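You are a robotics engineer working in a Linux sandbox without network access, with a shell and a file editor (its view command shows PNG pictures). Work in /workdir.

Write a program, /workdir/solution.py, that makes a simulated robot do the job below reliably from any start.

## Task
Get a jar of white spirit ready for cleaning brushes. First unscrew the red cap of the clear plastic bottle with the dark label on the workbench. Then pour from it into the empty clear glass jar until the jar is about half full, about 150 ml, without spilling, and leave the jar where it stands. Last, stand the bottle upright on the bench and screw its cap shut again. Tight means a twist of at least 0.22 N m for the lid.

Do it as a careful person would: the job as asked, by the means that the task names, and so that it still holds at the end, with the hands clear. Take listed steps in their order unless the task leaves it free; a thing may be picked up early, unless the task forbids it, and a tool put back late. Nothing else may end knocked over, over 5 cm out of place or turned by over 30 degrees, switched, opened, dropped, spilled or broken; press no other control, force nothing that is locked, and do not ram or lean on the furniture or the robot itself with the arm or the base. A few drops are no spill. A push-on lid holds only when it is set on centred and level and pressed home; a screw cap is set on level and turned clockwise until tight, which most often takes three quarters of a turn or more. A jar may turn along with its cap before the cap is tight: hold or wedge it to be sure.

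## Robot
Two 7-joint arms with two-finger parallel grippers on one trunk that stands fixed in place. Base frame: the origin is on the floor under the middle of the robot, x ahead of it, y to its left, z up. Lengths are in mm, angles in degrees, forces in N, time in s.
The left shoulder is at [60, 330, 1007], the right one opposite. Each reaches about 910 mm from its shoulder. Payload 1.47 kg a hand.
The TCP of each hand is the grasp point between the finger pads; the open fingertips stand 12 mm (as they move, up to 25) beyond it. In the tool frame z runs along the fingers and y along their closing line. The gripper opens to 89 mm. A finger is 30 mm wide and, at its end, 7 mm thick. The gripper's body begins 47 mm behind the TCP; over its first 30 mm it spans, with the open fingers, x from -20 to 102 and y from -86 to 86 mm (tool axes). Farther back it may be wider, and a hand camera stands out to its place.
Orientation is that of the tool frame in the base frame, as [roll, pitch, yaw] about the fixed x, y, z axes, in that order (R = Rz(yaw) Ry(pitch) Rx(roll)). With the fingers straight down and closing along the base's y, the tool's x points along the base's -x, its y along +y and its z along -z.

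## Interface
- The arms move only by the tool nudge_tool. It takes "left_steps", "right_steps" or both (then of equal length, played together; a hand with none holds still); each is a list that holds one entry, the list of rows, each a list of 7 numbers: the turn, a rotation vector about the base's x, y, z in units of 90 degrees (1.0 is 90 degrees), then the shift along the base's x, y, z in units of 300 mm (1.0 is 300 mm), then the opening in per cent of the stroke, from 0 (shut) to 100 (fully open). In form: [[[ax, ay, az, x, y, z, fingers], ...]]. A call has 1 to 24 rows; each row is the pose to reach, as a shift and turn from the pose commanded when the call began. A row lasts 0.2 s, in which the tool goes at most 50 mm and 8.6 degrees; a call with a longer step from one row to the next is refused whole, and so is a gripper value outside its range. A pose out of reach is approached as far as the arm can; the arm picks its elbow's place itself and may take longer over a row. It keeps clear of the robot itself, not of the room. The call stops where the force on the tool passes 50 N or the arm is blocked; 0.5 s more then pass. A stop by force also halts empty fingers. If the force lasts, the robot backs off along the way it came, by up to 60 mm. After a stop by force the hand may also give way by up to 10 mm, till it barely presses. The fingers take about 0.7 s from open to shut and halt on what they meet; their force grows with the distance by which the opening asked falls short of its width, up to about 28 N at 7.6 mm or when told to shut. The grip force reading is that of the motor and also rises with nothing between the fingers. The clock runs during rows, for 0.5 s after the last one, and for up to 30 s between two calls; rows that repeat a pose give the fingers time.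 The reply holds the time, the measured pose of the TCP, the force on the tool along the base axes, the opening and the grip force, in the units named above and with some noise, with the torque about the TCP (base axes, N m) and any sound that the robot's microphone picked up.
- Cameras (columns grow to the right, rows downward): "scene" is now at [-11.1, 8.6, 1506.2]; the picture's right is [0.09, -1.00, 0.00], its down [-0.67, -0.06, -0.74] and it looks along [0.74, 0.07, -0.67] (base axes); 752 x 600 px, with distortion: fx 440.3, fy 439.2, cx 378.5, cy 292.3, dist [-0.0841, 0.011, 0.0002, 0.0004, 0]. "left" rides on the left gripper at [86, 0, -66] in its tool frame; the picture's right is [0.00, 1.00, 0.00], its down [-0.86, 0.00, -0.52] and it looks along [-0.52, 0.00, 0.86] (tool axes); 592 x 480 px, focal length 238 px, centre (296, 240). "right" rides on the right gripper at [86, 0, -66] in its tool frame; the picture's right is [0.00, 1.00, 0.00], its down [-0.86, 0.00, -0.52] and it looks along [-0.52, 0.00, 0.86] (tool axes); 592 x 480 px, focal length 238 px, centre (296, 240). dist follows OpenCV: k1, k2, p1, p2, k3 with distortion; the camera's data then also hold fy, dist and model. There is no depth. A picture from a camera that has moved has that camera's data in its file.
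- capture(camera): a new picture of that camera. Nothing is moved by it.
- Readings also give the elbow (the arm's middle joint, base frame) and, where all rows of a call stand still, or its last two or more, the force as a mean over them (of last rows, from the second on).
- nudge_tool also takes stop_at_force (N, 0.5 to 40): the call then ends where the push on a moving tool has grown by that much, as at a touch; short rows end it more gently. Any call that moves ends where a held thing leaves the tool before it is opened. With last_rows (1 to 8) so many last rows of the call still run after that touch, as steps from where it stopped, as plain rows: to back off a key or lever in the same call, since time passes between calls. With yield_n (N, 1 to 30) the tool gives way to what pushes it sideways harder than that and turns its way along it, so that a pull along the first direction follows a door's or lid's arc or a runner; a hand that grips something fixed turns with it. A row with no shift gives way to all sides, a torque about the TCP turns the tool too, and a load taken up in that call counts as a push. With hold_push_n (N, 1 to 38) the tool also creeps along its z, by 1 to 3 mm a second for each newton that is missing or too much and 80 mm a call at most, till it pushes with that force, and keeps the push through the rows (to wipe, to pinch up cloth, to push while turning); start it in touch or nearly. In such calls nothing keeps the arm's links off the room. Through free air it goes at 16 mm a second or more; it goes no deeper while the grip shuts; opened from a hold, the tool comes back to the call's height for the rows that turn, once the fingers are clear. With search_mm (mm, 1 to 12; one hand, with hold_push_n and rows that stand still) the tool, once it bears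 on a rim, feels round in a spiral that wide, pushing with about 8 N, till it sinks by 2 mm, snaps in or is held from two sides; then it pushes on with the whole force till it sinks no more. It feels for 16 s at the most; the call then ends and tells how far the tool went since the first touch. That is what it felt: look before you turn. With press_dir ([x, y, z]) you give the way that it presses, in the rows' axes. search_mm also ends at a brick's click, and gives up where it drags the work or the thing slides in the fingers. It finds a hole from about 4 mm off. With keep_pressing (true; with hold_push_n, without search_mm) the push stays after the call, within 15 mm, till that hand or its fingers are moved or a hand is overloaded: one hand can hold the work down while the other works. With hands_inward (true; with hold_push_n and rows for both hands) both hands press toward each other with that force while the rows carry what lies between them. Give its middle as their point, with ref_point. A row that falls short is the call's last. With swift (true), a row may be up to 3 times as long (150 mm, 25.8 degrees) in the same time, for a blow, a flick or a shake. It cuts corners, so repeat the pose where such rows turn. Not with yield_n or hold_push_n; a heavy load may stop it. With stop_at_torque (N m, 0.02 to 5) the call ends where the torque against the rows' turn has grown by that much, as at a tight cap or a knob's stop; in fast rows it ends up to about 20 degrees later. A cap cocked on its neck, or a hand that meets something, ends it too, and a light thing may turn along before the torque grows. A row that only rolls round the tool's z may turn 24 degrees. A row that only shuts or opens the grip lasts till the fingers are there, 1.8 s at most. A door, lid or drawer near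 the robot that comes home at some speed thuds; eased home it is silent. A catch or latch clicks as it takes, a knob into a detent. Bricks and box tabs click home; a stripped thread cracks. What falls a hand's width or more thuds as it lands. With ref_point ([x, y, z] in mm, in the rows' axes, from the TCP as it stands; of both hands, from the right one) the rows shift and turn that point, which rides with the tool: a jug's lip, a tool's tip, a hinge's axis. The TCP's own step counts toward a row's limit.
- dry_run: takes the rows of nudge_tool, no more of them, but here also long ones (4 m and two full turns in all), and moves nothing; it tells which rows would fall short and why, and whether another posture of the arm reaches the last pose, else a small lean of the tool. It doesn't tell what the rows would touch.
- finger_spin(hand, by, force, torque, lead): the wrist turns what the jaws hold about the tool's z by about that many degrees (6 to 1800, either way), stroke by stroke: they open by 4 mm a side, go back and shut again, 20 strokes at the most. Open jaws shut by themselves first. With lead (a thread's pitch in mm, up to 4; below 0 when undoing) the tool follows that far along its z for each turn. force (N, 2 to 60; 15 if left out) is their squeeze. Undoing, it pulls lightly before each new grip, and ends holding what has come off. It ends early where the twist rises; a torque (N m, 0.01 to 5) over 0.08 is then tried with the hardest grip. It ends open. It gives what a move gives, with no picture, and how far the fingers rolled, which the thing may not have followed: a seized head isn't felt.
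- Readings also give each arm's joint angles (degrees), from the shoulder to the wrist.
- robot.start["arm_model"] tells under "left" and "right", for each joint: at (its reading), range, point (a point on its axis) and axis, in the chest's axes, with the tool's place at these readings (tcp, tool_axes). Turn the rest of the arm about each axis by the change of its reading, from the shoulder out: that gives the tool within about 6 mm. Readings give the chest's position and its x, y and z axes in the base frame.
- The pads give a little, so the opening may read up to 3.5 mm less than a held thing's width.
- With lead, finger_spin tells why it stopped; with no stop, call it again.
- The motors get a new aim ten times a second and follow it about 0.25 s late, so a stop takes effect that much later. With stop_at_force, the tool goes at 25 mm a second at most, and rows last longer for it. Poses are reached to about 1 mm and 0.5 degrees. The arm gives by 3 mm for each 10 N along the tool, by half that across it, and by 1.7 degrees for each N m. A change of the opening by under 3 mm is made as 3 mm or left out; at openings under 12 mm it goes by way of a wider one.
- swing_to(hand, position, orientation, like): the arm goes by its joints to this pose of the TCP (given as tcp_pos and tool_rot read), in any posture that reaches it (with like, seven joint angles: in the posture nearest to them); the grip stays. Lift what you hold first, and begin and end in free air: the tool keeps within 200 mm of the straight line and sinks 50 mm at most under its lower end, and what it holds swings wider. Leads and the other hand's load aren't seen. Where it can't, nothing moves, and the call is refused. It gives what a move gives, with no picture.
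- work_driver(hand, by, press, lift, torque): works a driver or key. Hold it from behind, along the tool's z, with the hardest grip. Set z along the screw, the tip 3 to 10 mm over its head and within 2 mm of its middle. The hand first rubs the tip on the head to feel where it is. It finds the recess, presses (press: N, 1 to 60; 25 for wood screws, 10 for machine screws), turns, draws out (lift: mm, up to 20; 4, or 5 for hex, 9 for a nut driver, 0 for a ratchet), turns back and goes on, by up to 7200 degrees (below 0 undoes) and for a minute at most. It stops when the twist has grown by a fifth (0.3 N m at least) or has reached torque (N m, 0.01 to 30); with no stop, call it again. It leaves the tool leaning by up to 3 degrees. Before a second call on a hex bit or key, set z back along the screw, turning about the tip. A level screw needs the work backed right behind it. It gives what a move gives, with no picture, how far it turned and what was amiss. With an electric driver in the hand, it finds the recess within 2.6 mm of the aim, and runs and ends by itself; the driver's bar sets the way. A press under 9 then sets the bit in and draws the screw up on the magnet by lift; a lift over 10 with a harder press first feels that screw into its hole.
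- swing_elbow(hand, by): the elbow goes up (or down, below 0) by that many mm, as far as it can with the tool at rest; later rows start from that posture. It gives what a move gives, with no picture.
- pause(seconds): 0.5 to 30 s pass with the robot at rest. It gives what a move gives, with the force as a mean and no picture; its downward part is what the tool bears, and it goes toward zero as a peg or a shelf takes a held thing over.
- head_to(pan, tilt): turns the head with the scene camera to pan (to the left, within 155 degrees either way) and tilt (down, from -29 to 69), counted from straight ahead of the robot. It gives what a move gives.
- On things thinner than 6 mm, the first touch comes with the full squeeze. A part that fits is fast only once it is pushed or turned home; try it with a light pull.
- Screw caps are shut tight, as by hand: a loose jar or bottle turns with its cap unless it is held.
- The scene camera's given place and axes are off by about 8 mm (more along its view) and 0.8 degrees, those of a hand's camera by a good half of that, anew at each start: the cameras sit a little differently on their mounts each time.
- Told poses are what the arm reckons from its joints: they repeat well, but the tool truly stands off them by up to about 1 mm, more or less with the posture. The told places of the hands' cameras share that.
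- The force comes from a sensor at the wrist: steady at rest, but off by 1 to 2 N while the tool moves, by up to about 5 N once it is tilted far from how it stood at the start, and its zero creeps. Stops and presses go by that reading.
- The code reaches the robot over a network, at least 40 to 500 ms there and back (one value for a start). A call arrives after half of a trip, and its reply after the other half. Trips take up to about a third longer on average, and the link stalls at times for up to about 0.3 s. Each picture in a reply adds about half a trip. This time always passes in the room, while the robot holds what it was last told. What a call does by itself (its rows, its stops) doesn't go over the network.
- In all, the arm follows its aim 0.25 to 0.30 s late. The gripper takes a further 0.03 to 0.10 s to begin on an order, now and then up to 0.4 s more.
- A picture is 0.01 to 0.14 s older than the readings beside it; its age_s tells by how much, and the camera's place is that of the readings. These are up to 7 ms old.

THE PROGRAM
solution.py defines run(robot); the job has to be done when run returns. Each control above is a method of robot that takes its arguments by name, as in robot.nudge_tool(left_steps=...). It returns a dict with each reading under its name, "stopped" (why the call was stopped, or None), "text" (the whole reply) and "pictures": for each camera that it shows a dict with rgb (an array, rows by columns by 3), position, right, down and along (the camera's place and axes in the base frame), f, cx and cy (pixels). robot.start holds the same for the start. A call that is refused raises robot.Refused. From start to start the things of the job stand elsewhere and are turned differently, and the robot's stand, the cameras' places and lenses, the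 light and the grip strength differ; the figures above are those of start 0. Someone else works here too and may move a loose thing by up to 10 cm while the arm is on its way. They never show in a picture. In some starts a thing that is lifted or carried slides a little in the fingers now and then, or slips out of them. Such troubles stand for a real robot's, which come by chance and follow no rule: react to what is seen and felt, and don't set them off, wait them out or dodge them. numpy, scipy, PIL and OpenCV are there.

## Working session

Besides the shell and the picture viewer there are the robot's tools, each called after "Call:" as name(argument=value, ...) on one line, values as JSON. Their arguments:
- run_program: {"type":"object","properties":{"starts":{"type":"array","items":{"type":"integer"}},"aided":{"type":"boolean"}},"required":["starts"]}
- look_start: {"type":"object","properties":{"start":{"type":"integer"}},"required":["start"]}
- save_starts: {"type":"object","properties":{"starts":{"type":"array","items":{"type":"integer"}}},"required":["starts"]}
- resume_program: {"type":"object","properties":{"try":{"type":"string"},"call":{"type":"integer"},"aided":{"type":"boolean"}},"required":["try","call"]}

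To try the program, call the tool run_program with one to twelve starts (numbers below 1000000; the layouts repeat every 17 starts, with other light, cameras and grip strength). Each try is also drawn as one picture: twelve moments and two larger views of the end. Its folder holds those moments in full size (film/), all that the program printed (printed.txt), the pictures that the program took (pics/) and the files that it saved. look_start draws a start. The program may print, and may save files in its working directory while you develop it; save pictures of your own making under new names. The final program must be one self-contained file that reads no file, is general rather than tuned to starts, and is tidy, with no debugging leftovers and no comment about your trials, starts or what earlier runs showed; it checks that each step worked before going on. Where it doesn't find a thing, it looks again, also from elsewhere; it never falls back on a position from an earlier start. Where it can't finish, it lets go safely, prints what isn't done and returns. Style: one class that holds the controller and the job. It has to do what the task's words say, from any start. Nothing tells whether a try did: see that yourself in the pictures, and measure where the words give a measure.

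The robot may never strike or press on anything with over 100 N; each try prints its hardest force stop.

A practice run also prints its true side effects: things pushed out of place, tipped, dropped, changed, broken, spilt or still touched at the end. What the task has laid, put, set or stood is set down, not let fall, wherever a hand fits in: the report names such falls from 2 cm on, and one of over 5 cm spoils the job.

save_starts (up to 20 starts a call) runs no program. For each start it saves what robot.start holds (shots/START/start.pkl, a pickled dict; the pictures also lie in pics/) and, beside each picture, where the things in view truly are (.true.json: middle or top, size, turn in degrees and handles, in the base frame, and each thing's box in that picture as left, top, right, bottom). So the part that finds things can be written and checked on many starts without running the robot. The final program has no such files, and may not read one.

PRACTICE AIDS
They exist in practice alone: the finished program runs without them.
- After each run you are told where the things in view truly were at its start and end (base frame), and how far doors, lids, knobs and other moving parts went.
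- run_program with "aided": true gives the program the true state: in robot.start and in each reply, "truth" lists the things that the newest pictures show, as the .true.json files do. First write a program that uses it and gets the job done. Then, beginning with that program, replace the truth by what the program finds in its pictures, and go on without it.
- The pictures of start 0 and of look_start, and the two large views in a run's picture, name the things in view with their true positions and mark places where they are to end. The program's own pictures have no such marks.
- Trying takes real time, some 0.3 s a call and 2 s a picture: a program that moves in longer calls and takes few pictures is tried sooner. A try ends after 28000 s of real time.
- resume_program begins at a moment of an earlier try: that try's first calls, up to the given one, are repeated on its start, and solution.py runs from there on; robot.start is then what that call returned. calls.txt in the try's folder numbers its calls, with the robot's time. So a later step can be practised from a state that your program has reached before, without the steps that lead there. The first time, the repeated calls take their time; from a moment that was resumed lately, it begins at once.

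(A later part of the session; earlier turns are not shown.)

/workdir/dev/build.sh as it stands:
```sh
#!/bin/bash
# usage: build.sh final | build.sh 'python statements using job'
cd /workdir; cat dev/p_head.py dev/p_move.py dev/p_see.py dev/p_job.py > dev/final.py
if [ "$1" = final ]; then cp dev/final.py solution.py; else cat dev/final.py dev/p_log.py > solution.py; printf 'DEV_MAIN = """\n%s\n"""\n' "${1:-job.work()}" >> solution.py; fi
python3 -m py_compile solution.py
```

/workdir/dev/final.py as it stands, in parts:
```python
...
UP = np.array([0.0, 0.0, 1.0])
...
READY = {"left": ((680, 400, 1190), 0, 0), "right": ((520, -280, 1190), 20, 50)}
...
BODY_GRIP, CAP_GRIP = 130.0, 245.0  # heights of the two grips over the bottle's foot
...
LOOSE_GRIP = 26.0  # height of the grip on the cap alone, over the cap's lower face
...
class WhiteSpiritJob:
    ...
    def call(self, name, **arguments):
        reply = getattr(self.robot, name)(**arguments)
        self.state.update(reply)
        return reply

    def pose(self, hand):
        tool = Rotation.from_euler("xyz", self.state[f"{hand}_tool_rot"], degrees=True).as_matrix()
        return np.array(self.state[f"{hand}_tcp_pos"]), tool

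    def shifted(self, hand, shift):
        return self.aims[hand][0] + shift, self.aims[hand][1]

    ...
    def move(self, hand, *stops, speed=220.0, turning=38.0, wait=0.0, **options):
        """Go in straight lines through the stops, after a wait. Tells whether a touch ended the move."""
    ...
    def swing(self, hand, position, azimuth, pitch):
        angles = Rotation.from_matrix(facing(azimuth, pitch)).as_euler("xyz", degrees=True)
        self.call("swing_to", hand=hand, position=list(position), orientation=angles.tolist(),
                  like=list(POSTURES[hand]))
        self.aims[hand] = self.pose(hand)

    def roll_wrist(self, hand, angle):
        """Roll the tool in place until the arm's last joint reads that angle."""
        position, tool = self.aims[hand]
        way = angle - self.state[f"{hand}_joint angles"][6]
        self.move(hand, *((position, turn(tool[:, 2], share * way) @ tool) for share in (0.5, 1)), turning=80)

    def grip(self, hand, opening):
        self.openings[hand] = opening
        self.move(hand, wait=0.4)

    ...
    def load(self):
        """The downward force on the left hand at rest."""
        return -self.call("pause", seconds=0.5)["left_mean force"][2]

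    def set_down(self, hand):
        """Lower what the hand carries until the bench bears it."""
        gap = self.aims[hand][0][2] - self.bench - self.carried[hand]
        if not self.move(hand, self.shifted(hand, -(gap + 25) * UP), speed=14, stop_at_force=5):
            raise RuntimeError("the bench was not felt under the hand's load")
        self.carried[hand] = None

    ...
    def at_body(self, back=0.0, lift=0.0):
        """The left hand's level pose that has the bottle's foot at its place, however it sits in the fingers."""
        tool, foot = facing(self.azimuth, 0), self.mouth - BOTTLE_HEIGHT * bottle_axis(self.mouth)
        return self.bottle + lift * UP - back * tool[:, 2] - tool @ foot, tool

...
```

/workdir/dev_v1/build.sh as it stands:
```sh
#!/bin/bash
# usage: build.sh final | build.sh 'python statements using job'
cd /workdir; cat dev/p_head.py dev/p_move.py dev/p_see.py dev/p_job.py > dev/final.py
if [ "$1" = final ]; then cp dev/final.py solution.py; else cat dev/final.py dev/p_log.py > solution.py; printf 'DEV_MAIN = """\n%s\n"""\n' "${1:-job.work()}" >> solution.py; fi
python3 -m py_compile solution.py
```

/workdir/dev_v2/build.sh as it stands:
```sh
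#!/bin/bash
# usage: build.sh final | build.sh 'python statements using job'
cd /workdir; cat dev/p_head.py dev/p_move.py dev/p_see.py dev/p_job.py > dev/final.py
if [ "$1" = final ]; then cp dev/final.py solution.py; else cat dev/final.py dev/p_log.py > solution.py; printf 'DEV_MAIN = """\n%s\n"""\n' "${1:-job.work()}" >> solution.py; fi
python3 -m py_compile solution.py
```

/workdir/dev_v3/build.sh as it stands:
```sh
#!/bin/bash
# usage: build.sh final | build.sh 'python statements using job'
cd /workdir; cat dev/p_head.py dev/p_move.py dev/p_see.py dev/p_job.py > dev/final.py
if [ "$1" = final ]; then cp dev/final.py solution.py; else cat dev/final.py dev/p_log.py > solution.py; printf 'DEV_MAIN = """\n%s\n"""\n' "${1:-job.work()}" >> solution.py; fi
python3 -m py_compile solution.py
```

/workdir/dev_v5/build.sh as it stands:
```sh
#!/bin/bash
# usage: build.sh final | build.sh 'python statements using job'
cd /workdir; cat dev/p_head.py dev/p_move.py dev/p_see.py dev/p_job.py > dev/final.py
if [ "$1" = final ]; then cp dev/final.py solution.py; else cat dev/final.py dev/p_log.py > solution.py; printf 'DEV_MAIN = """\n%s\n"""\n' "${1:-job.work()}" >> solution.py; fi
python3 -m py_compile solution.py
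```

```bash
cd /workdir && cut -c1-330 runs/025_start212/printed.txt | sed -n '1,110p'
```

```text
real start 18:39:32
#1 [3s] t=2.5 nudge_tool left p=[372.9, 399.9, 1229.8] F=[0.1, -0.3, 0.4] w=88.9/88.9 q=[50, -32, -37, 93, -20, 112, -170]
#2 [2s] t=3.8 nudge_tool right p=[349.9, -280.2, 1229.6] F=[0.2, 0.1, 0.0] w=88.9/88.9 q=[64, -34, -30, 96, -17, 113, -148]
#3 [7s] t=9.4 swing_to left p=[680.1, 400.2, 1190.0] F=[-0.4, -1.4, -0.3] w=88.9/88.9 q=[54, 48, -97, 120, -33, -64, 73]
#4 [8s] t=14.5 swing_to right p=[519.4, -280.6, 1190.0] F=[0.0, -0.3, -0.1] w=88.9/88.9 q=[-105, 52, 135, 122, -47, 61, 20]
#5 [3s] t=14.5 capture right TRUE bottle=[593, -193, 901]/0 sh jar=[765, 191, 834]/0 lid=[593, -193, 1015]/0
#6 [2s] t=14.5 capture scene TRUE bottle=[593, -193, 901]/0 sh jar=[765, 191, 834]/0 lid=[593, -193, 1015]/0
    aim_scene_camera True
    survey (array([ 594.3, -193.3,  780.4]), array([773. , 191. , 780.4]), ['left', 'right', 'scene'])
FAKE bottle [69.7 55.6  0. ]
FAKE jar [47.3 77.7  0. ]
#7 [4s] t=18.2 nudge_tool right p=[593.7, -159.2, 1132.5] F=[-0.1, -0.3, 0.0] w=88.9/88.9 q=[-83, 28, 114, 112, -42, 50, 28]
#8 [2s] t=18.2 capture right TRUE bottle=[593, -193, 901]/0 sh jar=[765, 191, 834]/0 lid=[593, -193, 1015]/0
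    track_jar (array([767.3, 190.7, 780.4]), array([767.3, 190.7, 780.4]))
    check_bottle (array([ 596.1, -192.5,  783.6]), 87.2)
#9 [3s] t=20.6 nudge_tool right p=[596.5, -192.1, 1099.0] F=[-0.1, -0.2, 0.1] w=88.9/88.9 q=[-33, 32, 72, 73, -30, 95, 18]
#10 [2s] t=20.6 capture right TRUE bottle=[593, -193, 901]/0 sh jar=[765, 191, 834]/0 lid=[593, -193, 1015]/0
    track_jar (None, array([767.3, 190.7, 780.4]))
    check_bottle (array([ 597.5, -192.5,  783.5]), 1.4)
#11 [2s] t=20.6 capture scene TRUE bottle=[593, -193, 901]/0 sh jar=[765, 191, 834]/0 lid=[593, -193, 1015]/0
#12 [4s] t=23.9 nudge_tool right p=[590.7, 61.0, 1080.4] F=[-0.1, 0.0, -0.1] w=88.9/88.9 q=[-30, 24, 74, 106, -49, 27, 33]
#13 [3s] t=23.9 capture right TRUE bottle=[593, -193, 901]/0 sh jar=[765, 191, 834]/0 lid=[593, -193, 1015]/0
    track_jar (array([766.3, 189.7, 783.5]), array([766.3, 189.7, 783.5]))
#14 [3s] t=26.6 nudge_tool right p=[597.7, -192.6, 1098.3] F=[-0.2, -0.4, 0.1] w=88.9/88.9 q=[-33, 32, 71, 73, -30, 95, 18]
#15 [4s] t=26.6 capture scene TRUE bottle=[593, -193, 901]/0 sh jar=[765, 191, 834]/0 lid=[593, -193, 1015]/0
    aim_scene_camera True
#16 [2s] t=26.6 capture right TRUE bottle=[593, -193, 901]/0 sh jar=[765, 191, 834]/0 lid=[593, -193, 1015]/0
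    track_jar (None, array([766.3, 189.7, 783.5]))
    check_bottle (array([ 597.1, -192.8,  783.1]), 0.5)
#17 [6s] t=31.3 nudge_tool left p=[522.0, -119.8, 913.0] F=[0.1, -0.2, -0.6] w=88.9/88.9 q=[96, 83, -68, 122, 14, -72, 66]
#18 [2s] t=31.3 capture left TRUE bottle=[593, -193, 901]/0 sh jar=[765, 191, 834]/0 lid=[593, -193, 1015]/0
    track_jar (None, array([766.3, 189.7, 783.5]))
    check_bottle (array([ 591.8, -191.2,  778.8]), 5.5)
#19 [2s] t=32.9 nudge_tool left p=[558.4, -158.3, 911.3] F=[0.1, 0.0, -0.8] w=88.9/88.9 q=[90, 84, -68, 110, 13, -65, 65]
#20 [2s] t=32.9 capture right TRUE bottle=[593, -193, 901]/0 sh jar=[765, 191, 834]/0 lid=[593, -193, 1015]/0
    track_jar (None, array([766.3, 189.7, 779.6]))
    check_bottle (array([ 595. , -193.2,  779.6]), 0.9)
#21 [2s] t=34.7 nudge_tool left p=[598.5, -197.1, 911.6] F=[0.1, -0.1, -0.6] w=88.9/88.9 q=[84, 87, -69, 95, 13, -57, 64]
#22 [1s] t=35.9 pause left p=[598.2, -196.9, 911.5] F=[0.15, -0.2, -0.66] w=88.9/88.9 q=[84, 87, -69, 95, 13, -57, 64]
#23 [3s] t=37.7 nudge_tool left p=[598.0, -196.8, 911.7] F=[-0.16, -0.29, -0.66] w=74.5/88.9 q=[84, 87, -69, 95, 13, -57, 64]
    grip_body (array([ 595. , -193.2,  779.6]), np.float64(-44.23362070075377))
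#24 [3s] t=39.1 nudge_tool right p=[595.6, -192.6, 1059.4] F=[-0.2, -0.2, 0.1] w=74.5/52.6 q=[-37, 31, 72, 81, -29, 88, 19]
#25 [3s] t=39.1 capture right TRUE bottle=[594, -193, 902]/0 sh jar=[765, 191, 834]/0 lid=[594, -193, 1016]/0
#26 [3s] t=40.6 nudge_tool right p=[596.6, -192.2, 1024.7] F=[-0.2, -0.1, 0.4] w=74.5/52.6 q=[-38, 31, 71, 87, -30, 83, 19]
#27 [3s] t=41.9 nudge_tool right p=[596.4, -192.0, 1024.6] F=[-0.24, -0.01, 0.2] w=74.5/33.9 q=[-38, 31, 71, 87, -30, 83, 19]
#28 [72s] t=73.3 finger_spin right p=[595.0, -193.9, 1033.4] F=[-0.5, 0.3, -0.2] w=74.5/33.9 q=[-42, 44, 86, 85, -44, 91, -163] STOP: it has come off its thread and is still held {'fingers rolled': -371.0, 'strokes': 4}
#29 [4s] t=74.7 nudge_tool right p=[594.9, -193.2, 1045.7] F=[0.2, -0.1, -0.5] w=74.5/33.9 q=[-42, 43, 86, 83, -43, 93, -164]
#30 [3s] t=75.7 nudge_tool right p=[594.5, -194.0, 1078.2] F=[-0.1, -0.2, -0.2] w=74.5/33.9 q=[-39, 42, 86, 77, -42, 97, -165]
#31 [1s] t=75.7 capture left TRUE bottle=[594, -193, 902]/0 sh jar=[765, 191, 834]/0 lid=[595, -194, 1069]/0
    find_neck (True, array([ 594.1, -192. ,  779. ]))
#32 [2s] t=75.7 capture right TRUE bottle=[594, -193, 902]/0 sh jar=[765, 191, 834]/0 lid=[595, -194, 1069]/0
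    cap_offset [ 0.4 -0.1 -0.4]
#33 [3s] t=77.6 nudge_tool left p=[598.7, -196.9, 926.1] F=[0.3, -0.1, -4.3] w=74.5/33.9 q=[84, 85, -69, 96, 11, -57, 64]
#34 [8s] t=80.5 nudge_tool left p=[489.5, -90.4, 1058.5] F=[0.2, -0.3, -4.4] w=73.7/33.9 q=[107, 64, -86, 136, -9, -70, 68]
#35 [3s] t=81.6 pause left p=[489.7, -90.6, 1058.4] F=[0.23, -0.29, -4.39] w=73.7/33.9 q=[107, 64, -86, 136, -9, -70, 68]
    lift_bottle (435, 84.4)
FAKE jar [-73.2  -6.6   0. ]
#36 [2s] t=81.6 capture left TRUE bottle=[504, -105, 1032]/2 sh jar=[765, 191, 834]/0 lid=[595, -194, 1069]/0
    find_mouth (True, array([93.1, -0.4, 16. ]))
#37 [3s] t=81.6 capture scene TRUE bottle=[504, -105, 1032]/2 sh jar=[765, 191, 834]/0 lid=[595, -194, 1069]/0
    track_jar (array([771.1, 191.1, 779.6]), array([771.1, 191.1, 779.6]))
#38 [3s] t=83.5 nudge_tool left p=[476.1, -75.5, 1081.3] F=[0.4, -0.2, -4.1] w=73.7/33.9 q=[111, 60, -91, 139, -13, -71, 67]
#39 [2s] t=83.5 capture left TRUE bottle=[490, -90, 1055]/2 sh jar=[765, 191, 834]/0 lid=[595, -194, 1069]/0
    find_mouth (True, array([93.7,  0.4, 16.1]))
#40 [5s] t=85.5 nudge_tool left p=[502.9, -104.3, 973.1] F=[0.3, -0.2, -4.3] w=73.7/33.9 q=[100, 74, -73, 131, 5, -73, 66]
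#41 [2s] t=85.5 capture left TRUE bottle=[518, -119, 946]/2 sh jar=[765, 191, 834]/0 lid=[595, -194, 1069]/0
    find_mouth (True, array([92.9, -0.9, 16.3]))
#42 [5s] t=87.8 nudge_tool left p=[583.3, -180.1, 946.7] F=[0.0, 0.0, -4.2] w=73.7/33.9 q=[87, 81, -70, 103, 8, -60, 65]
#43 [7s] t=90.5 nudge_tool left p=[583.0, -180.0, 928.7] F=[0.5, -0.2, -3.3] w=73.7/33.9 q=[87, 83, -69, 102, 10, -61, 65] STOP: stopped in row 10 (left hand): the force on the tool changed by as much as was asked
#44 [2s] t=91.8 nudge_tool left p=[583.0, -180.0, 928.7] F=[0.34, -0.2, -1.25] w=88.9/33.9 q=[87, 83, -69, 102, 10, -61, 65]
#45 [2s] t=92.9 nudge_tool left p=[583.0, -180.0, 928.7] F=[0.3, -0.11, -0.78] w=88.9/33.9 q=[87, 83, -69, 102, 10, -61, 65]
#46 [3s] t=94.4 nudge_tool left p=[543.4, -141.4, 928.2] F=[0.1, -0.2, -1.6] w=88.9/33.9 q=[93, 81, -69, 116, 11, -68, 65]
#47 [2s] t=94.4 capture left TRUE bottle=[600, -198, 901]/0 sh jar=[765, 191, 834]/0 lid=[595, -194, 1069]/0
    find_neck (True, array([ 596. , -193.6,  778.6]))
#48 [3s] t=95.8 nudge_tool left p=[560.4, -157.8, 910.7] F=[0.2, -0.5, -0.8] w=88.9/33.9 q=[90, 84, -67, 109, 13, -65, 64]
#49 [2s] t=95.8 capture left TRUE bottle=[600, -198, 901]/0 sh jar=[765, 191, 834]/0 lid=[595, -194, 1069]/0
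    find_neck (True, array([ 597.4, -194.5,  778.2]))
#50 [3s] t=97.7 nudge_tool left p=[601.9, -197.4, 910.6] F=[0.2, 0.0, -0.9] w=88.9/33.9 q=[82, 86, -67, 94, 13, -57, 62]
#51 [3s] t=99.2 nudge_tool left p=[600.6, -198.1, 910.3] F=[0.15, -0.31, -0.75] w=74.5/33.9 q=[83, 87, -68, 94, 14, -57, 63]
#52 [3s] t=99.2 capture left TRUE bottle=[600, -197, 902]/0 sh jar=[765, 191, 834]/0 lid=[595, -194, 1069]/0
    find_neck (True, array([ 601.1, -195. ,  778.9]))
#53 [3s] t=100.5 nudge_tool left p=[601.1, -196.9, 926.2] F=[0.7, 0.6, -0.9] w=73.3/33.9 q=[83, 85, -69, 95, 11, -57, 64]
#54 [7s] t=103.5 nudge_tool left p=[507.6, -103.1, 1011.0] F=[0.3, -0.1, -1.1] w=19.1/33.9 q=[101, 69, -78, 131, -1, -72, 66] STOP: stopped in row 9 (left hand): the held thing left the tool
Trying again: pouring, as the left hand's move ended early: stopped in row 9 (left hand): the held thing left the tool; the commanded pose is now the measured one.
Not done: pouring, as the bottle has slipped out of the fingers.
Trying again: closing the bottle, as the bottle has slipped out of the fingers.
Trying again: closing the bottle, as the bottle has slipped out of the fingers.
Trying again: closing the bottle, as the bottle has slipped out of the fingers.
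Trying again: closing the bottle, as the bottle has slipped out of the fingers.
Not done: closing the bottle, as the bottle has slipped out of the fingers.
Trying again: standing the bottle, as the bottle has slipped out of the fingers.
Not done: standing the bottle, as the bottle has slipped out of the fingers.
#55 [5s] t=105.2 nudge_tool right p=[589.2, -224.0, 1078.9] F=[0.3, 0.1, -0.4] w=19.1/33.9 q=[-27, 82, 134, 76, -92, 135, -175] {'right hand out of reach, approached as far as the arm can': 'row 5 (row 5: joint 7 at its end (1 is at the shoulder); short by 9.0 mm and 7.0 degrees)'}
Trying again: clearing the right hand, as the right hand's move ended early: out of reach.
#56 [4s] t=106.3 nudge_tool right p=[589.4, -223.8, 1079.9] F=[0.0, 0.0, -0.2] w=19.1/33.9 q=[-27, 81, 134, 76, -92, 135, -175] {'right hand out of reach, approached as far as the arm can': 'row 2 (row 2: joint 7 at its end (1 is at the shoulder); short by 10.0 mm and 7.0 degrees)'}
Not done: clearing the right hand, as the right hand's move ended early: out of reach.
#57 [4s] t=108.0 nudge_tool left p=[507.6, -102.9, 1010.6] F=[0.22, -0.14, -1.41] w=88.9/33.9 q=[101, 70, -78, 131, 0, -72, 66] {'heard': 'thud'}
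#58 [5s] t=109.3 nudge_tool left p=[453.5, -50.2, 1010.5] F=[0.6, -0.3, -1.0] w=88.9/33.9 q=[109, 67, -80, 147, 0, -80, 65]
#59 [19s] t=113.0 nudge_tool left p=[680.0, 400.6, 1190.7] F=[-0.3, -1.4, -0.5] w=88.9/33.9 q=[54, 42, -94, 121, -33, -62, 67]
The job is not done. The jar holds about 0 ml.
real end 18:44:13                                                                                                                                                                                                                                                                                                                         
```

View /workdir/runs/025_start212/film.png

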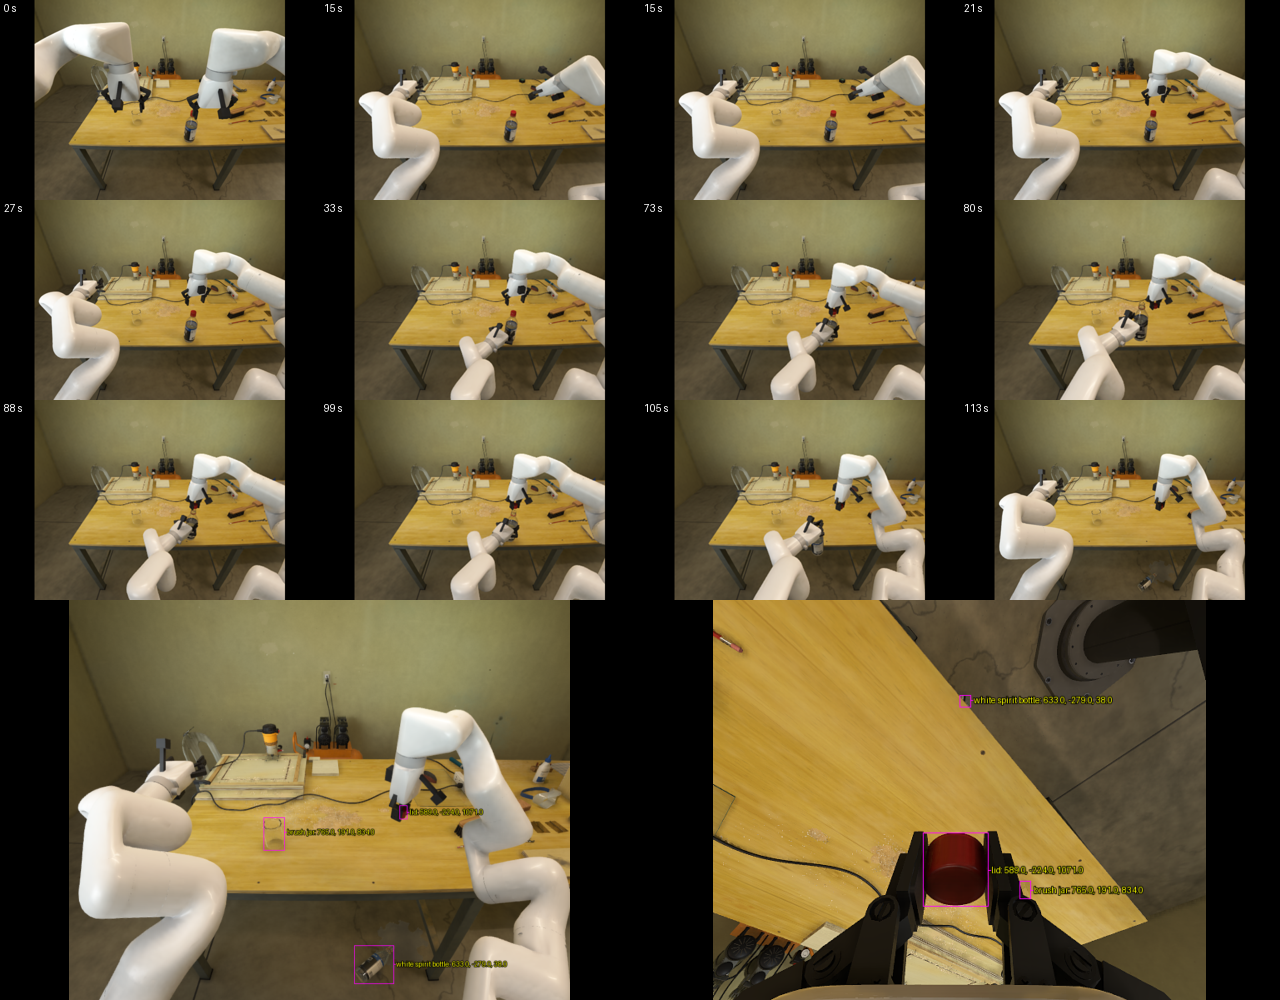

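```bash
cd /workdir && for r in 011_start23 011_start5 012_start17 010_start3 010_start4 012_start37 012_start22; do echo "== $r"; grep -B4 -A4 "lift_bottle" runs/$r/printed.txt | grep -E "left|find_mouth" | sed 's/ q=.*//' | cut -c1-170; done; echo; grep -l -E "held thing left|slipped" runs/*/printed.txt; 
```

```text
== 011_start23
#42 [4s] t=93.8 nudge_tool left p=[620.0, -121.7, 927.5] F=[0.1, -3.0, -0.2] w=74.7/34.1
#43 [10s] t=97.4 nudge_tool left p=[504.0, -29.2, 1060.0] F=[-0.3, -3.4, -4.4] w=74.7/34.1
#44 [4s] t=98.5 pause left p=[504.0, -29.2, 1060.0] F=[-0.3, -3.38, -4.4] w=74.7/34.1
#45 [1s] t=98.5 dry_run left every row is in reach
#46 [8s] t=101.3 nudge_tool left p=[689.5, 268.0, 1058.6] F=[-0.7, -3.5, -4.6] w=74.7/34.1
#47 [3s] t=101.3 capture left TRUE bottle=[687, 270, 1033]/0 sh jar=[671, 130, 834]/0 lid=[619, -120, 1069]/0
== 011_start5
#50 [5s] t=119.2 nudge_tool left p=[619.3, -120.5, 928.4] F=[0.0, 0.6, 2.9] w=73.3/34.3
#51 [11s] t=122.4 nudge_tool left p=[502.1, -25.5, 1058.9] F=[0.3, 0.3, -1.6] w=73.3/34.3
#52 [5s] t=123.8 pause left p=[502.1, -25.6, 1059.1] F=[0.41, 0.58, -1.52] w=73.3/34.3
#53 [1s] t=123.8 dry_run left every row is in reach
#54 [12s] t=127.6 nudge_tool left p=[508.6, 450.4, 1056.9] F=[1.2, 0.6, -1.4] w=72.8/34.3
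#55 [4s] t=127.6 capture left TRUE bottle=[511, 450, 1025]/1 sh jar=[547, 304, 834]/0 lid=[622, -120, 1069]/1
== 012_start17
#42 [3s] t=97.0 nudge_tool left p=[650.5, -230.6, 927.4] F=[1.4, 1.6, -1.7] w=75.2/34.6
#43 [8s] t=100.1 nudge_tool left p=[531.0, -139.5, 1059.4] F=[0.7, 1.3, -4.9] w=73.1/34.6
#44 [3s] t=101.4 pause left p=[531.3, -139.7, 1059.2] F=[0.73, 1.19, -5.02] w=73.1/34.6
#45 [1s] t=101.4 dry_run left every row is in reach
#46 [7s] t=104.2 nudge_tool left p=[689.9, 139.8, 1057.5] F=[0.9, 0.8, -5.0] w=72.7/34.6
#47 [3s] t=104.2 capture left TRUE bottle=[696, 136, 1021]/15 sh jar=[646, 0, 834]/0 lid=[652, -231, 1070]/0
== 010_start3
#43 [4s] t=95.2 nudge_tool left p=[601.3, -281.4, 928.1] F=[-0.4, 2.5, -0.6] w=73.3/34.4
#44 [7s] t=98.2 nudge_tool left p=[501.7, -169.0, 1061.1] F=[-0.2, 2.6, -0.9] w=72.7/34.4
#45 [3s] t=99.4 pause left p=[502.1, -169.3, 1061.0] F=[-0.35, 2.78, -0.58] w=72.7/34.4
#46 [1s] t=99.4 dry_run left every row is in reach
#47 [11s] t=103.5 nudge_tool left p=[715.9, 334.6, 1060.3] F=[-1.0, 2.4, -2.0] w=72.7/34.4
#48 [3s] t=103.5 capture left TRUE bottle=[714, 335, 1040]/2 sh jar=[715, 193, 834]/0 lid=[600, -283, 1070]/0
== 010_start4
#44 [4s] t=118.0 nudge_tool left p=[649.4, -229.3, 924.8] F=[-0.4, 0.3, -1.7] w=73.3/33.6
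#45 [10s] t=121.1 nudge_tool left p=[540.4, -126.2, 1057.7] F=[-0.6, 0.0, -1.7] w=73.0/33.6
#46 [3s] t=122.5 pause left p=[540.5, -126.2, 1058.0] F=[-0.62, 0.03, -1.78] w=73.0/33.6
#47 [1s] t=122.5 dry_run left every row is in reach
#48 [11s] t=126.6 nudge_tool left p=[695.3, 153.5, 1055.2] F=[-0.9, 0.5, -2.0] w=73.0/33.6
#49 [4s] t=126.6 capture left TRUE bottle=[695, 153, 1035]/3 sh jar=[658, 14, 834]/0 lid=[651, -229, 1071]/1
== 012_start37
#42 [4s] t=107.4 nudge_tool left p=[610.2, -269.5, 927.6] F=[0.4, 0.2, -3.6] w=73.3/34.4
#43 [10s] t=110.6 nudge_tool left p=[508.8, -158.6, 1060.8] F=[0.1, 0.0, -3.7] w=72.9/34.4
#44 [3s] t=112.1 pause left p=[508.9, -158.9, 1060.6] F=[0.33, 0.19, -3.76] w=72.9/34.4
#45 [1s] t=112.1 dry_run left every row is in reach
#46 [10s] t=117.2 nudge_tool left p=[707.3, 338.8, 1060.2] F=[0.2, 0.0, -3.6] w=72.9/34.4
#47 [4s] t=117.2 capture left TRUE bottle=[709, 339, 1042]/2 sh jar=[715, 193, 834]/0 lid=[613, -269, 1069]/0
== 012_start22
#50 [3s] t=106.5 nudge_tool left p=[620.4, -119.3, 926.9] F=[-0.5, -0.4, -2.9] w=73.6/34.4
#51 [10s] t=109.6 nudge_tool left p=[503.3, -25.3, 1059.9] F=[-0.8, -0.6, -3.0] w=72.8/34.4
#52 [4s] t=110.7 pause left p=[503.3, -25.6, 1059.7] F=[-0.92, -0.67, -3.08] w=72.8/34.4
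#53 [1s] t=110.7 dry_run left every row is in reach
#54 [10s] t=114.2 nudge_tool left p=[511.8, 447.2, 1058.8] F=[-0.3, -0.8, -3.3] w=72.8/34.4
#55 [2s] t=114.2 capture left TRUE bottle=[513, 447, 1043]/2 sh jar=[547, 304, 834]/0 lid=[621, -120, 1069]/0

runs/009_start16/printed.txt
runs/010_start5/printed.txt
runs/025_start212/printed.txt
```

```bash
cd /workdir && for f in $(grep -l -E "held thing left" runs/0{0,10,11,12}*/printed.txt); do echo "== $f"; grep -B7 -A2 -m1 "held thing left" $f | sed 's/ q=\[[^]]*\]//' | cut -c1-230; done; for d in runs/025_start*; do echo "== $d $(grep -E 'find_mouth' $d/printed.txt | sed 's/    find_mouth//; s/array//' | tr -d ' ' | tr '\n' ' ')"; done
```

```text
== runs/009_start16/printed.txt
    seen_amount (153.9, 'tilt', 93.6)
#82 [11s] t=116.6 nudge_tool left p=[665.6, 97.8, 900.1] F=[0.0, 0.2, -1.6] w=72.8/34.0
#83 [8s] t=117.7 pause left p=[665.8, 97.7, 900.0] F=[0.06, 0.07, -1.65] w=72.8/34.0
#84 [2s] t=117.7 capture right TRUE bottle=[667, 108, 899]/79 sh jar=[621, -13, 834]/0 lid=[470, -103, 948]/58
    seen_amount (142.8, 'tilt', 79.6)
    fill (142.8, np.float64(93.6280141678778))
#85 [30s] t=121.9 nudge_tool left p=[674.1, 120.2, 1058.1] F=[-0.1, 0.2, -1.8] w=72.8/34.0
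#86 [15s] t=125.7 nudge_tool right p=[596.6, -460.8, 1110.5] F=[0.3, 0.2, -0.4] w=72.8/0.0 STOP: stopped in row 13 (right hand): the held thing left the tool {'heard': 'thud'}
Not done: standing the bottle, as the right hand's move ended early: stopped in row 13 (right hand): the held thing left the tool; the commanded pose is now the measured one.
#87 [4s] t=127.8 nudge_tool right p=[595.6, -460.6, 1110.5] F=[0.38, 0.23, -0.41] w=72.8/53.2 {'heard': 'thud, thud'}
== runs/010_start5/printed.txt
    find_mouth (True, array([108.2,   2.2,   0.1]))
#57 [12s] t=134.5 nudge_tool left p=[517.0, 424.8, 928.3] F=[1.7, 1.1, -1.8] w=72.8/34.3
#58 [3s] t=134.5 capture left TRUE bottle=[516, 436, 920]/54 sh jar=[547, 304, 834]/0 lid=[622, -121, 1069]/0
    find_mouth (True, array([107.8,   0.7,  -3.6]))
#59 [4s] t=134.5 capture scene TRUE bottle=[516, 436, 920]/54 sh jar=[547, 304, 834]/0 lid=[622, -121, 1069]/0
    track_jar (array([539. , 303. , 781.3]), array([539. , 303. , 781.3]))
    watch_jar ('scene', array([539. , 303. , 781.3]))
#60 [5s] t=137.7 nudge_tool right p=[622.3, -120.9, 1081.3] F=[0.3, 0.2, 0.3] w=72.8/0.0 STOP: stopped in row 4 (right hand): the held thing left the tool {'heard': 'thud'}
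Not done: pouring, as the right hand's move ended early: stopped in row 4 (right hand): the held thing left the tool; the commanded pose is now the measured one.
#61 [10s] t=141.1 nudge_tool left p=[509.1, 445.9, 1061.8] F=[1.2, 1.3, -1.7] w=72.8/0.0
== runs/025_start212 (True,([93.1,-0.4,16.])) (True,([93.7,0.4,16.1])) (True,([92.9,-0.9,16.3])) 
== runs/025_start213 (True,([108.7,-2.4,-13.1])) (True,([108.5,-3.6,-13.7])) (True,([108.2,-3.4,-13.4])) (True,([108.8,-1.5,-12.6])) (True,([107.5,-2.5,-11.5])) (True,([106.4,-2.7,-8.7])) (True,([108.7,-1.8,-12.9])) (True,([108.6,-2.3,-12.7])) 
== runs/025_start214 (True,([110.3,-2.3,-8.5])) (True,([109.9,-1.3,-9.])) (True,([109.9,-1.3,-9.])) (True,([109.8,-1.8,-8.5])) (True,([110.1,-2.5,-8.5])) (True,([109.4,-2.6,-8.2])) (True,([110.4,-1.8,-8.1])) (True,([110.6,-1.8,-10.3])) 
== runs/025_start215 (True,([111.9,0.7,-5.5])) (True,([111.1,0.3,-5.4])) (True,([111.5,0.5,-5.4])) (True,([111.8,0.3,-6.1])) (True,([112.3,0.2,-4.1])) (True,([111.7,-0.7,-2.9])) (True,([111.7,0.9,-6.])) (True,([111.8,0.5,-4.8])) 
== runs/025_start216 (True,([111.8,0.2,-0.5])) (True,([111.7,0.3,-2.3])) (True,([111.7,0.7,-2.3])) (True,([110.5,1.5,-3.8])) (True,([111.7,0.1,-2.7])) (True,([108.5,-2.2,-2.7])) (True,([108.5,1.,-6.5])) (True,([108.7,0.3,-5.4])) 
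== runs/025_start217 (True,([111.3,2.9,-5.3])) (True,([111.4,0.4,-7.6])) (True,([111.3,0.7,-7.8])) (True,([111.1,2.5,-7.])) (True,([110.,1.5,-6.9])) (True,([110.1,0.1,-4.])) (True,([105.1,3.,-9.6])) (True,([105.2,2.5,-10.7])) 
== runs/025_start218 (True,([112.2,-0.4,-5.2])) (True,([112.1,-0.4,-5.6])) (True,([111.8,-0.4,-5.5])) (True,([112.,0.1,-5.])) (True,([112.2,0.6,-4.4])) (True,([112.2,-1.,-3.5])) (True,([112.4,0.7,-5.1])) (True,([112.4,-0.,-5.5])) 
== runs/025_start219 (True,([110.8,-4.2,-5.5])) (True,([111.,-4.4,-5.3])) (True,([111.2,-4.3,-5.2])) (True,([105.9,-5.1,-7.3])) (True,([104.5,-4.3,-6.3])) (True,([103.7,-4.3,-2.3])) (True,([101.6,-4.1,-12.3])) (True,([101.2,-3.6,-12.5])) 
== runs/025_start220 
== runs/025_start221 (True,([111.,-1.8,-8.1])) (True,([111.1,-4.2,-11.6])) (True,([111.1,-3.7,-11.2])) (True,([111.2,-2.4,-10.1])) (True,([110.9,-1.4,-9.8])) (True,([109.6,-1.5,-6.8])) (True,([111.1,-2.,-8.9])) (True,([110.9,-2.5,-10.2])) 
== runs/025_start225 (True,([111.6,0.7,-5.])) (True,([111.6,1.,-5.])) (True,([111.4,1.2,-4.9])) (True,([111.6,1.3,-5.])) (True,([112.,0.8,-4.])) (True,([111.9,-1.2,-6.2])) (True,([111.,1.2,-8.8])) (True,([111.6,1.7,-8.7])) 
== runs/025_start227 (True,([109.8,3.2,-4.8])) (True,([110.,2.8,-5.9])) (True,([110.,2.8,-6.])) (True,([109.7,3.2,-5.4])) (True,([110.2,2.,-5.3])) (True,([109.2,0.1,-5.8])) (True,([99.5,3.,-21.1])) (True,([98.8,2.4,-20.6])) 
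```

```bash
cd /workdir && cat > dev/lift1.txt <<'EOF'
job.bench = 779.6; job.azimuth = -44.23; job.openings = {"left": 0., "right": 0.}; job.carried = {"left": None, "right": LOOSE_GRIP}
job.move("right", job.shifted("right", np.array([20., -170, 0])), speed=120)
def where():
    r = job.call("capture", camera="left"); t = [t for t in r["truth"] if t["name"].endswith("bottle")][0]
    p, R = job.pose("left"); c = np.array(t["centre"]) + .5; print("   >>> in hand", (c - p) @ R, "tilt", t["tilt"], "foot z", t["foot_top_z"][0]); return c, t
for k in range(8):
    c, t = where()
    if t["tilt"] > 20: break
    job.bottle = np.r_[c[:2], 780.]
    if k:
        job.move("left", job.at_body(), speed=90); job.grip("left", 0.)
    try:
        job.move("left", job.shifted("left", 150 * UP), speed=60); job.carried["left"] = BODY_GRIP
        c, t = where()
        if t["foot_top_z"][0] > 790:
            job.move("left", job.shifted("left", -(t["foot_top_z"][0] - 790) * UP), speed=100); where(); job.set_down("left")
    except RuntimeError as e: print("EXC", e)
    job.grip("left", 100.)
EOF
dev/build.sh "$(cat dev/lift1.txt)"
```

```text
(no output)
```

Call:
resume_program(try="025_start212", call=32, aided=true)

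```text
start 212: the program ran to its end; ended at 165 s after 65 calls; force stops 0; side effects: white spirit/cap is still touched; picture: runs/026_start212/film.png
truly, at the start (base frame, mm): white spirit bottle middle [593.0, -193.0, 901.0], turned -172.0 degrees; brush jar middle [765.0, 191.0, 834.0], turned -58.0 degrees; lid middle [593.0, -193.0, 1015.0], turned -172.0 degrees
truly, at the end (base frame, mm): white spirit bottle middle [601.0, -209.0, 901.0], turned -179.0 degrees; brush jar middle [765.0, 191.0, 834.0], turned -58.0 degrees; lid middle [615.0, -363.0, 1069.0], turned -160.0 degrees; pencil middle [750.0, -620.0, 784.0], turned -78.0 degrees
4] F=[-1.07, 0.24, 0.88] w=72.9/33.9 q=[81, 84, -64, 90, 14, -55, 58]
#60 [7s] t=159.3 nudge_tool left p=[605.3, -212.3, 1060.0] F=[0.1, -0.1, -4.5] w=72.9/33.9 q=[83, 65, -69, 95, -6, -50, 62]
#61 [1s] t=159.3 capture left TRUE bottle=[602, -209, 1051]/0 sh jar=[765, 191, 834]/0 lid=[615, -364, 1069]/0
   >>> in hand [-8.5 -0.8 -4.7] tilt 0 foot z 930.0
#62 [4s] t=161.7 nudge_tool left p=[605.3, -212.3, 919.6] F=[0.0, -0.6, -4.5] w=72.9/33.9 q=[81, 83, -64, 90, 12, -55, 58]
#63 [1s] t=161.7 capture left TRUE bottle=[602, -209, 911]/0 sh jar=[765, 191, 834]/0 lid=[615, -364, 1069]/0
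   >>> in hand [-8.1 -0.8 -4.7] tilt 0 foot z 789.0
#64 [3s] t=163.9 nudge_tool left p=[604.8, -212.0, 910.6] F=[0.3, -0.7, -1.5] w=72.9/33.9 q=[80, 84, -63, 90, 13, -55, 57] STOP: stopped in row 7 (left hand): the force on the tool changed by as much as was asked
#65 [2s] t=165.2 nudge_tool left p=[604.8, -212.0, 910.6] F=[0.15, -0.43, -1.09] w=88.9/33.9 q=[80, 84, -63, 90, 13, -55, 57]
real end 19:10:36
```

```bash
cd /workdir && sed 's/ q=\[[^]]*\]//; s/ sh jar.*//' runs/026_start212/printed.txt | cut -c1-170 | grep -v capture
```

```text
real start 19:06:50
#1 [4s] t=78.5 nudge_tool right p=[615.0, -363.4, 1078.6] F=[-0.3, 0.4, 0.2] w=74.5/33.9
   >>> in hand [-9.1 -0.4 -5.9] tilt 0 foot z 780.0
#3 [5s] t=82.1 nudge_tool left p=[598.6, -196.6, 1061.9] F=[0.2, -0.2, -4.2] w=73.3/33.9
   >>> in hand [-49.4  -0.8  -6.4] tilt 0 foot z 890.0
#5 [3s] t=84.2 nudge_tool left p=[598.7, -196.5, 961.2] F=[0.1, -0.2, -4.2] w=73.3/33.9
   >>> in hand [-48.7  -0.7  -6.4] tilt 0 foot z 790.0
#7 [4s] t=86.4 nudge_tool left p=[599.2, -196.0, 951.1] F=[0.4, -0.2, -1.4] w=73.3/33.9 STOP: stopped in row 7 (left hand): the force on the tool changed by as much as wa
#8 [2s] t=87.7 nudge_tool left p=[598.8, -197.3, 951.2] F=[0.26, -0.03, -0.9] w=88.9/33.9
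   >>> in hand [-49.7  -1.8  -6.4] tilt 0 foot z 780.0
#10 [3s] t=89.4 nudge_tool left p=[598.8, -196.5, 910.1] F=[0.3, -0.3, -0.7] w=88.9/33.9
#11 [3s] t=90.7 nudge_tool left p=[598.9, -196.1, 910.6] F=[0.32, -0.05, 0.22] w=73.3/33.9
#12 [5s] t=92.8 nudge_tool left p=[598.5, -196.2, 995.9] F=[0.2, 0.1, -0.8] w=35.1/33.9 STOP: stopped in row 8 (left hand): the held thing left the tool
EXC the left hand's move ended early: stopped in row 8 (left hand): the held thing left the tool; the commanded pose is now the measured one
#13 [3s] t=94.3 nudge_tool left p=[598.3, -196.3, 996.3] F=[0.32, -0.1, -1.1] w=88.5/33.9
   >>> in hand [-94.8  -0.1   3.4] tilt 0 foot z 780.0
#15 [4s] t=96.2 nudge_tool left p=[604.0, -201.6, 910.6] F=[0.3, -0.2, -0.7] w=88.5/33.9
#16 [3s] t=97.7 nudge_tool left p=[604.1, -202.0, 910.5] F=[-0.31, -0.29, -0.55] w=74.1/33.9
#17 [8s] t=100.9 nudge_tool left p=[604.0, -201.9, 1060.2] F=[0.3, -0.1, -4.4] w=74.1/33.9
   >>> in hand [-8.7 -0.7 -4.2] tilt 0 foot z 930.0
#19 [5s] t=103.5 nudge_tool left p=[604.2, -201.3, 919.8] F=[0.2, -0.3, -4.2] w=74.1/33.9
   >>> in hand [-8.3 -0.8 -4.6] tilt 0 foot z 789.0
#21 [4s] t=105.7 nudge_tool left p=[603.6, -202.3, 910.5] F=[0.4, -0.3, -0.8] w=74.1/33.9 STOP: stopped in row 6 (left hand): the force on the tool changed by as much as 
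#22 [2s] t=107.0 nudge_tool left p=[603.5, -201.4, 910.5] F=[0.21, -0.22, -0.83] w=88.9/33.9
   >>> in hand [-9.   0.  -4.2] tilt 0 foot z 780.0
#24 [2s] t=108.1 nudge_tool left p=[604.5, -201.3, 910.4] F=[0.3, -0.3, -0.8] w=88.9/33.9
#25 [3s] t=109.6 nudge_tool left p=[604.0, -202.0, 910.4] F=[-0.26, -0.21, 0.3] w=74.5/33.9
#26 [7s] t=112.8 nudge_tool left p=[604.8, -201.3, 1059.7] F=[0.2, 0.1, -4.5] w=73.7/33.9
   >>> in hand [-37.2  -1.8  -5. ] tilt 2 foot z 899.0
#28 [4s] t=115.0 nudge_tool left p=[604.6, -200.7, 951.0] F=[0.2, -0.4, -4.6] w=73.7/33.9
   >>> in hand [-40.5  -0.8  -5.2] tilt 1 foot z 788.0
#30 [3s] t=117.0 nudge_tool left p=[604.6, -201.0, 944.0] F=[0.4, -0.3, -3.7] w=72.9/33.9 STOP: stopped in row 6 (left hand): the force on the tool changed by as much as 
#31 [2s] t=118.3 nudge_tool left p=[604.7, -200.9, 944.1] F=[0.37, -0.11, -1.63] w=88.5/33.9
   >>> in hand [-42.6  -1.6  -3.2] tilt 0 foot z 780.0
#33 [2s] t=119.6 nudge_tool left p=[607.1, -200.8, 910.0] F=[0.2, -0.3, -1.0] w=88.5/33.9
#34 [3s] t=121.4 nudge_tool left p=[606.6, -201.1, 909.9] F=[0.13, -0.28, -0.98] w=72.9/33.9
#35 [5s] t=124.7 nudge_tool left p=[607.1, -201.5, 1059.9] F=[0.2, -0.1, -4.4] w=72.9/33.9
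   >>> in hand [-8.4 -1.1 -4.6] tilt 0 foot z 930.0
#37 [3s] t=127.1 nudge_tool left p=[606.8, -201.9, 919.6] F=[0.1, -0.4, -3.9] w=72.9/33.9
   >>> in hand [-11.1  -1.6  -4.7] tilt 1 foot z 786.0
#39 [3s] t=129.1 nudge_tool left p=[607.2, -201.7, 912.7] F=[0.1, -0.1, -3.2] w=72.9/33.9 STOP: stopped in row 5 (left hand): the force on the tool changed by as much as 
#40 [2s] t=130.8 nudge_tool left p=[607.2, -201.7, 912.7] F=[0.2, -0.13, -1.64] w=88.9/33.9
   >>> in hand [-11.2  -1.1  -3.4] tilt 0 foot z 780.0
#42 [2s] t=131.9 nudge_tool left p=[609.0, -202.1, 909.9] F=[0.4, -0.2, -0.9] w=88.9/33.9
#43 [3s] t=133.6 nudge_tool left p=[608.7, -202.0, 909.7] F=[-0.02, -0.2, -0.94] w=72.9/33.9
#44 [8s] t=136.8 nudge_tool left p=[608.8, -201.9, 1059.8] F=[0.2, -0.1, -4.4] w=72.9/33.9
   >>> in hand [-49.3  -0.1   0.9] tilt 1 foot z 887.0
#46 [11s] t=138.9 nudge_tool left p=[607.1, -204.6, 984.6] F=[0.1, -1.2, -2.3] w=45.6/33.9 STOP: stopped in row 5 (left hand): the held thing left the tool
EXC the left hand's move ended early: stopped in row 5 (left hand): the held thing left the tool; the commanded pose is now the measured one
#47 [16s] t=140.3 nudge_tool left p=[608.0, -204.0, 985.3] F=[0.14, -0.2, -1.42] w=88.5/33.9
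   >>> in hand [-83.9   7.8  -1.8] tilt 0 foot z 780.0
#49 [15s] t=142.3 nudge_tool left p=[605.4, -212.5, 909.9] F=[0.2, -0.1, -0.9] w=88.5/33.9
#50 [2s] t=143.8 nudge_tool left p=[605.5, -212.5, 910.4] F=[-0.02, -0.18, -0.88] w=72.9/33.9
#51 [6s] t=147.0 nudge_tool left p=[605.5, -212.2, 1059.8] F=[0.2, 0.0, -4.5] w=72.9/33.9
   >>> in hand [-8.3 -0.6 -4.7] tilt 1 foot z 929.0
#53 [4s] t=149.3 nudge_tool left p=[605.6, -212.9, 922.1] F=[0.2, -0.2, -4.0] w=72.9/33.9
   >>> in hand [-8.6 -1.  -5.3] tilt 1 foot z 791.0
#55 [4s] t=151.6 nudge_tool left p=[605.6, -212.3, 910.4] F=[0.0, 0.0, -1.6] w=72.9/33.9 STOP: stopped in row 7 (left hand): the force on the tool changed by as much as w
#56 [2s] t=152.9 nudge_tool left p=[605.6, -212.3, 910.4] F=[0.11, -0.1, -1.06] w=88.5/33.9
   >>> in hand [-8.9  0.1 -5.6] tilt 0 foot z 780.0
#58 [1s] t=154.0 nudge_tool left p=[604.6, -212.3, 910.3] F=[0.0, -0.1, -0.8] w=88.5/33.9
#59 [3s] t=155.8 nudge_tool left p=[604.8, -212.6, 910.4] F=[-1.07, 0.24, 0.88] w=72.9/33.9
#60 [7s] t=159.3 nudge_tool left p=[605.3, -212.3, 1060.0] F=[0.1, -0.1, -4.5] w=72.9/33.9
   >>> in hand [-8.5 -0.8 -4.7] tilt 0 foot z 930.0
#62 [4s] t=161.7 nudge_tool left p=[605.3, -212.3, 919.6] F=[0.0, -0.6, -4.5] w=72.9/33.9
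   >>> in hand [-8.1 -0.8 -4.7] tilt 0 foot z 789.0
#64 [3s] t=163.9 nudge_tool left p=[604.8, -212.0, 910.6] F=[0.3, -0.7, -1.5] w=72.9/33.9 STOP: stopped in row 7 (left hand): the force on the tool changed by as much as 
#65 [2s] t=165.2 nudge_tool left p=[604.8, -212.0, 910.6] F=[0.15, -0.43, -1.09] w=88.9/33.9
real end 19:10:36                                                                                                                                                         
```

```bash
cd /workdir && grep -h -A0 "^#1 " runs/{009,010,011,012,022,025}_start*/printed.txt | sed 's/.*q=//' | sort -t, -k7 | awk '{print $NF}' | sort | uniq -c | tr '\n' ' '; echo; grep -h "^#2 " runs/{011,012,022,025}_start*/printed.txt | sed 's/.*q=//' | awk '{print $NF}' | sort | uniq -c | tr '\n' ' '; echo; grep -h "^#1 " runs/026_start212/printed.txt; python3 - <<'EOF'
import pickle,glob,numpy as np
np.set_printoptions(linewidth=200,precision=0,suppress=True)
L=[];R=[]
for f in sorted(glob.glob('shots/*/start.pkl')):
    s=pickle.load(open(f,'rb')); L.append(list(s['left_tcp_pos'])+list(s['left_joint angles'])); R.append(list(s['right_tcp_pos'])+list(s['right_joint angles']))
for A in (L,R): A=np.array(A); print(len(A),A.min(0),A.max(0))
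print(s['arm_model']['left']['range'])
EOF
cat > /tmp/probe.txt <<'EOF'
def tryswing(tag):
    try: job.swing("left", *READY["left"]); print(tag, "OK"); return True
    except robot.Refused as e: print(tag, "refused", e); return False
if not tryswing("same") and not tryswing("same again"):
    for k in range(4):
        job.roll_wrist("left", job.state["left_joint angles"][6] + 30)
        if tryswing(f"rolled {k}"): break
EOF
dev/build.sh "$(cat /tmp/probe.txt)"
```

```text
     67 --       2 -157]       1 -159]       3 -160]       5 -162]       1 -163]       4 -164]       6 -165]      10 -166]       6 -167]       3 -168]       3 -169]       4 -170]       2 -171]       2 -172]      11 -175]       5 -176] 
      1 -138]       2 -139]       2 -140]       6 -141]       5 -142]       2 -143]       1 -144]       1 -146]       1 -147]       5 -148]       3 -149]       1 -150]       2 -151]       1 -152]       1 -153]       3 -154]       1 -155]       1 -156]       1 -158]       3 -159]       1 -162]       1 -167]       1 157]       1 160]       1 175] 
#1 [4s] t=78.5 nudge_tool right p=[615.0, -363.4, 1078.6] F=[-0.3, 0.4, 0.2] w=74.5/33.9 q=[-53, 58, 103, 73, -61, 110, -175]
57 [ 301.    3. 1134.   26.  -39.  -41.   54.  -23.   92. -149.] [ 462.  249. 1263.   82.   15.   18.  112.    7.  116. -129.]
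57 [ 261. -677. 1134.  -51.  -51.  -45.   81.  -37.   90. -143.] [ 405.  -64. 1263.   97.   -8.   10.  113.    2.  120.  149.]
[[-175.0, 175.0], [-116.0, 118.0], [-175.0, 175.0], [-3.0, 181.0], [-175.0, 175.0], [-95.0, 178.0], [-175.0, 175.0]]
```

Call:
resume_program(try="025_start220", call=2, aided=true)

```text
start 220: the program ran to its end; ended at 9 s after 2 calls; force stops 0; side effects: none; picture: runs/027_start220/film.png
truly, at the start (base frame, mm): white spirit bottle middle [655.0, -219.0, 901.0], turned -85.0 degrees; brush jar middle [621.0, -13.0, 834.0], turned 105.0 degrees; lid middle [655.0, -219.0, 1015.0], turned -85.0 degrees
truly, at the end (base frame, mm): white spirit bottle middle [655.0, -219.0, 901.0], turned -85.0 degrees; brush jar middle [621.0, -13.0, 834.0], turned 105.0 degrees; lid middle [655.0, -219.0, 1015.0], turned -85.0 degrees
real start 19:14:52
REFUSED swing_to it found no way there; nothing moved
same refused it found no way there; nothing moved
#1 [8s] t=9.2 swing_to left p=[680.2, 400.2, 1189.7] F=[-0.5, 0.4, 0.8] w=88.9/88.9 q=[53, 48, -97, 120, -33, -65, 73]
same again OK
real end 19:15:02
```

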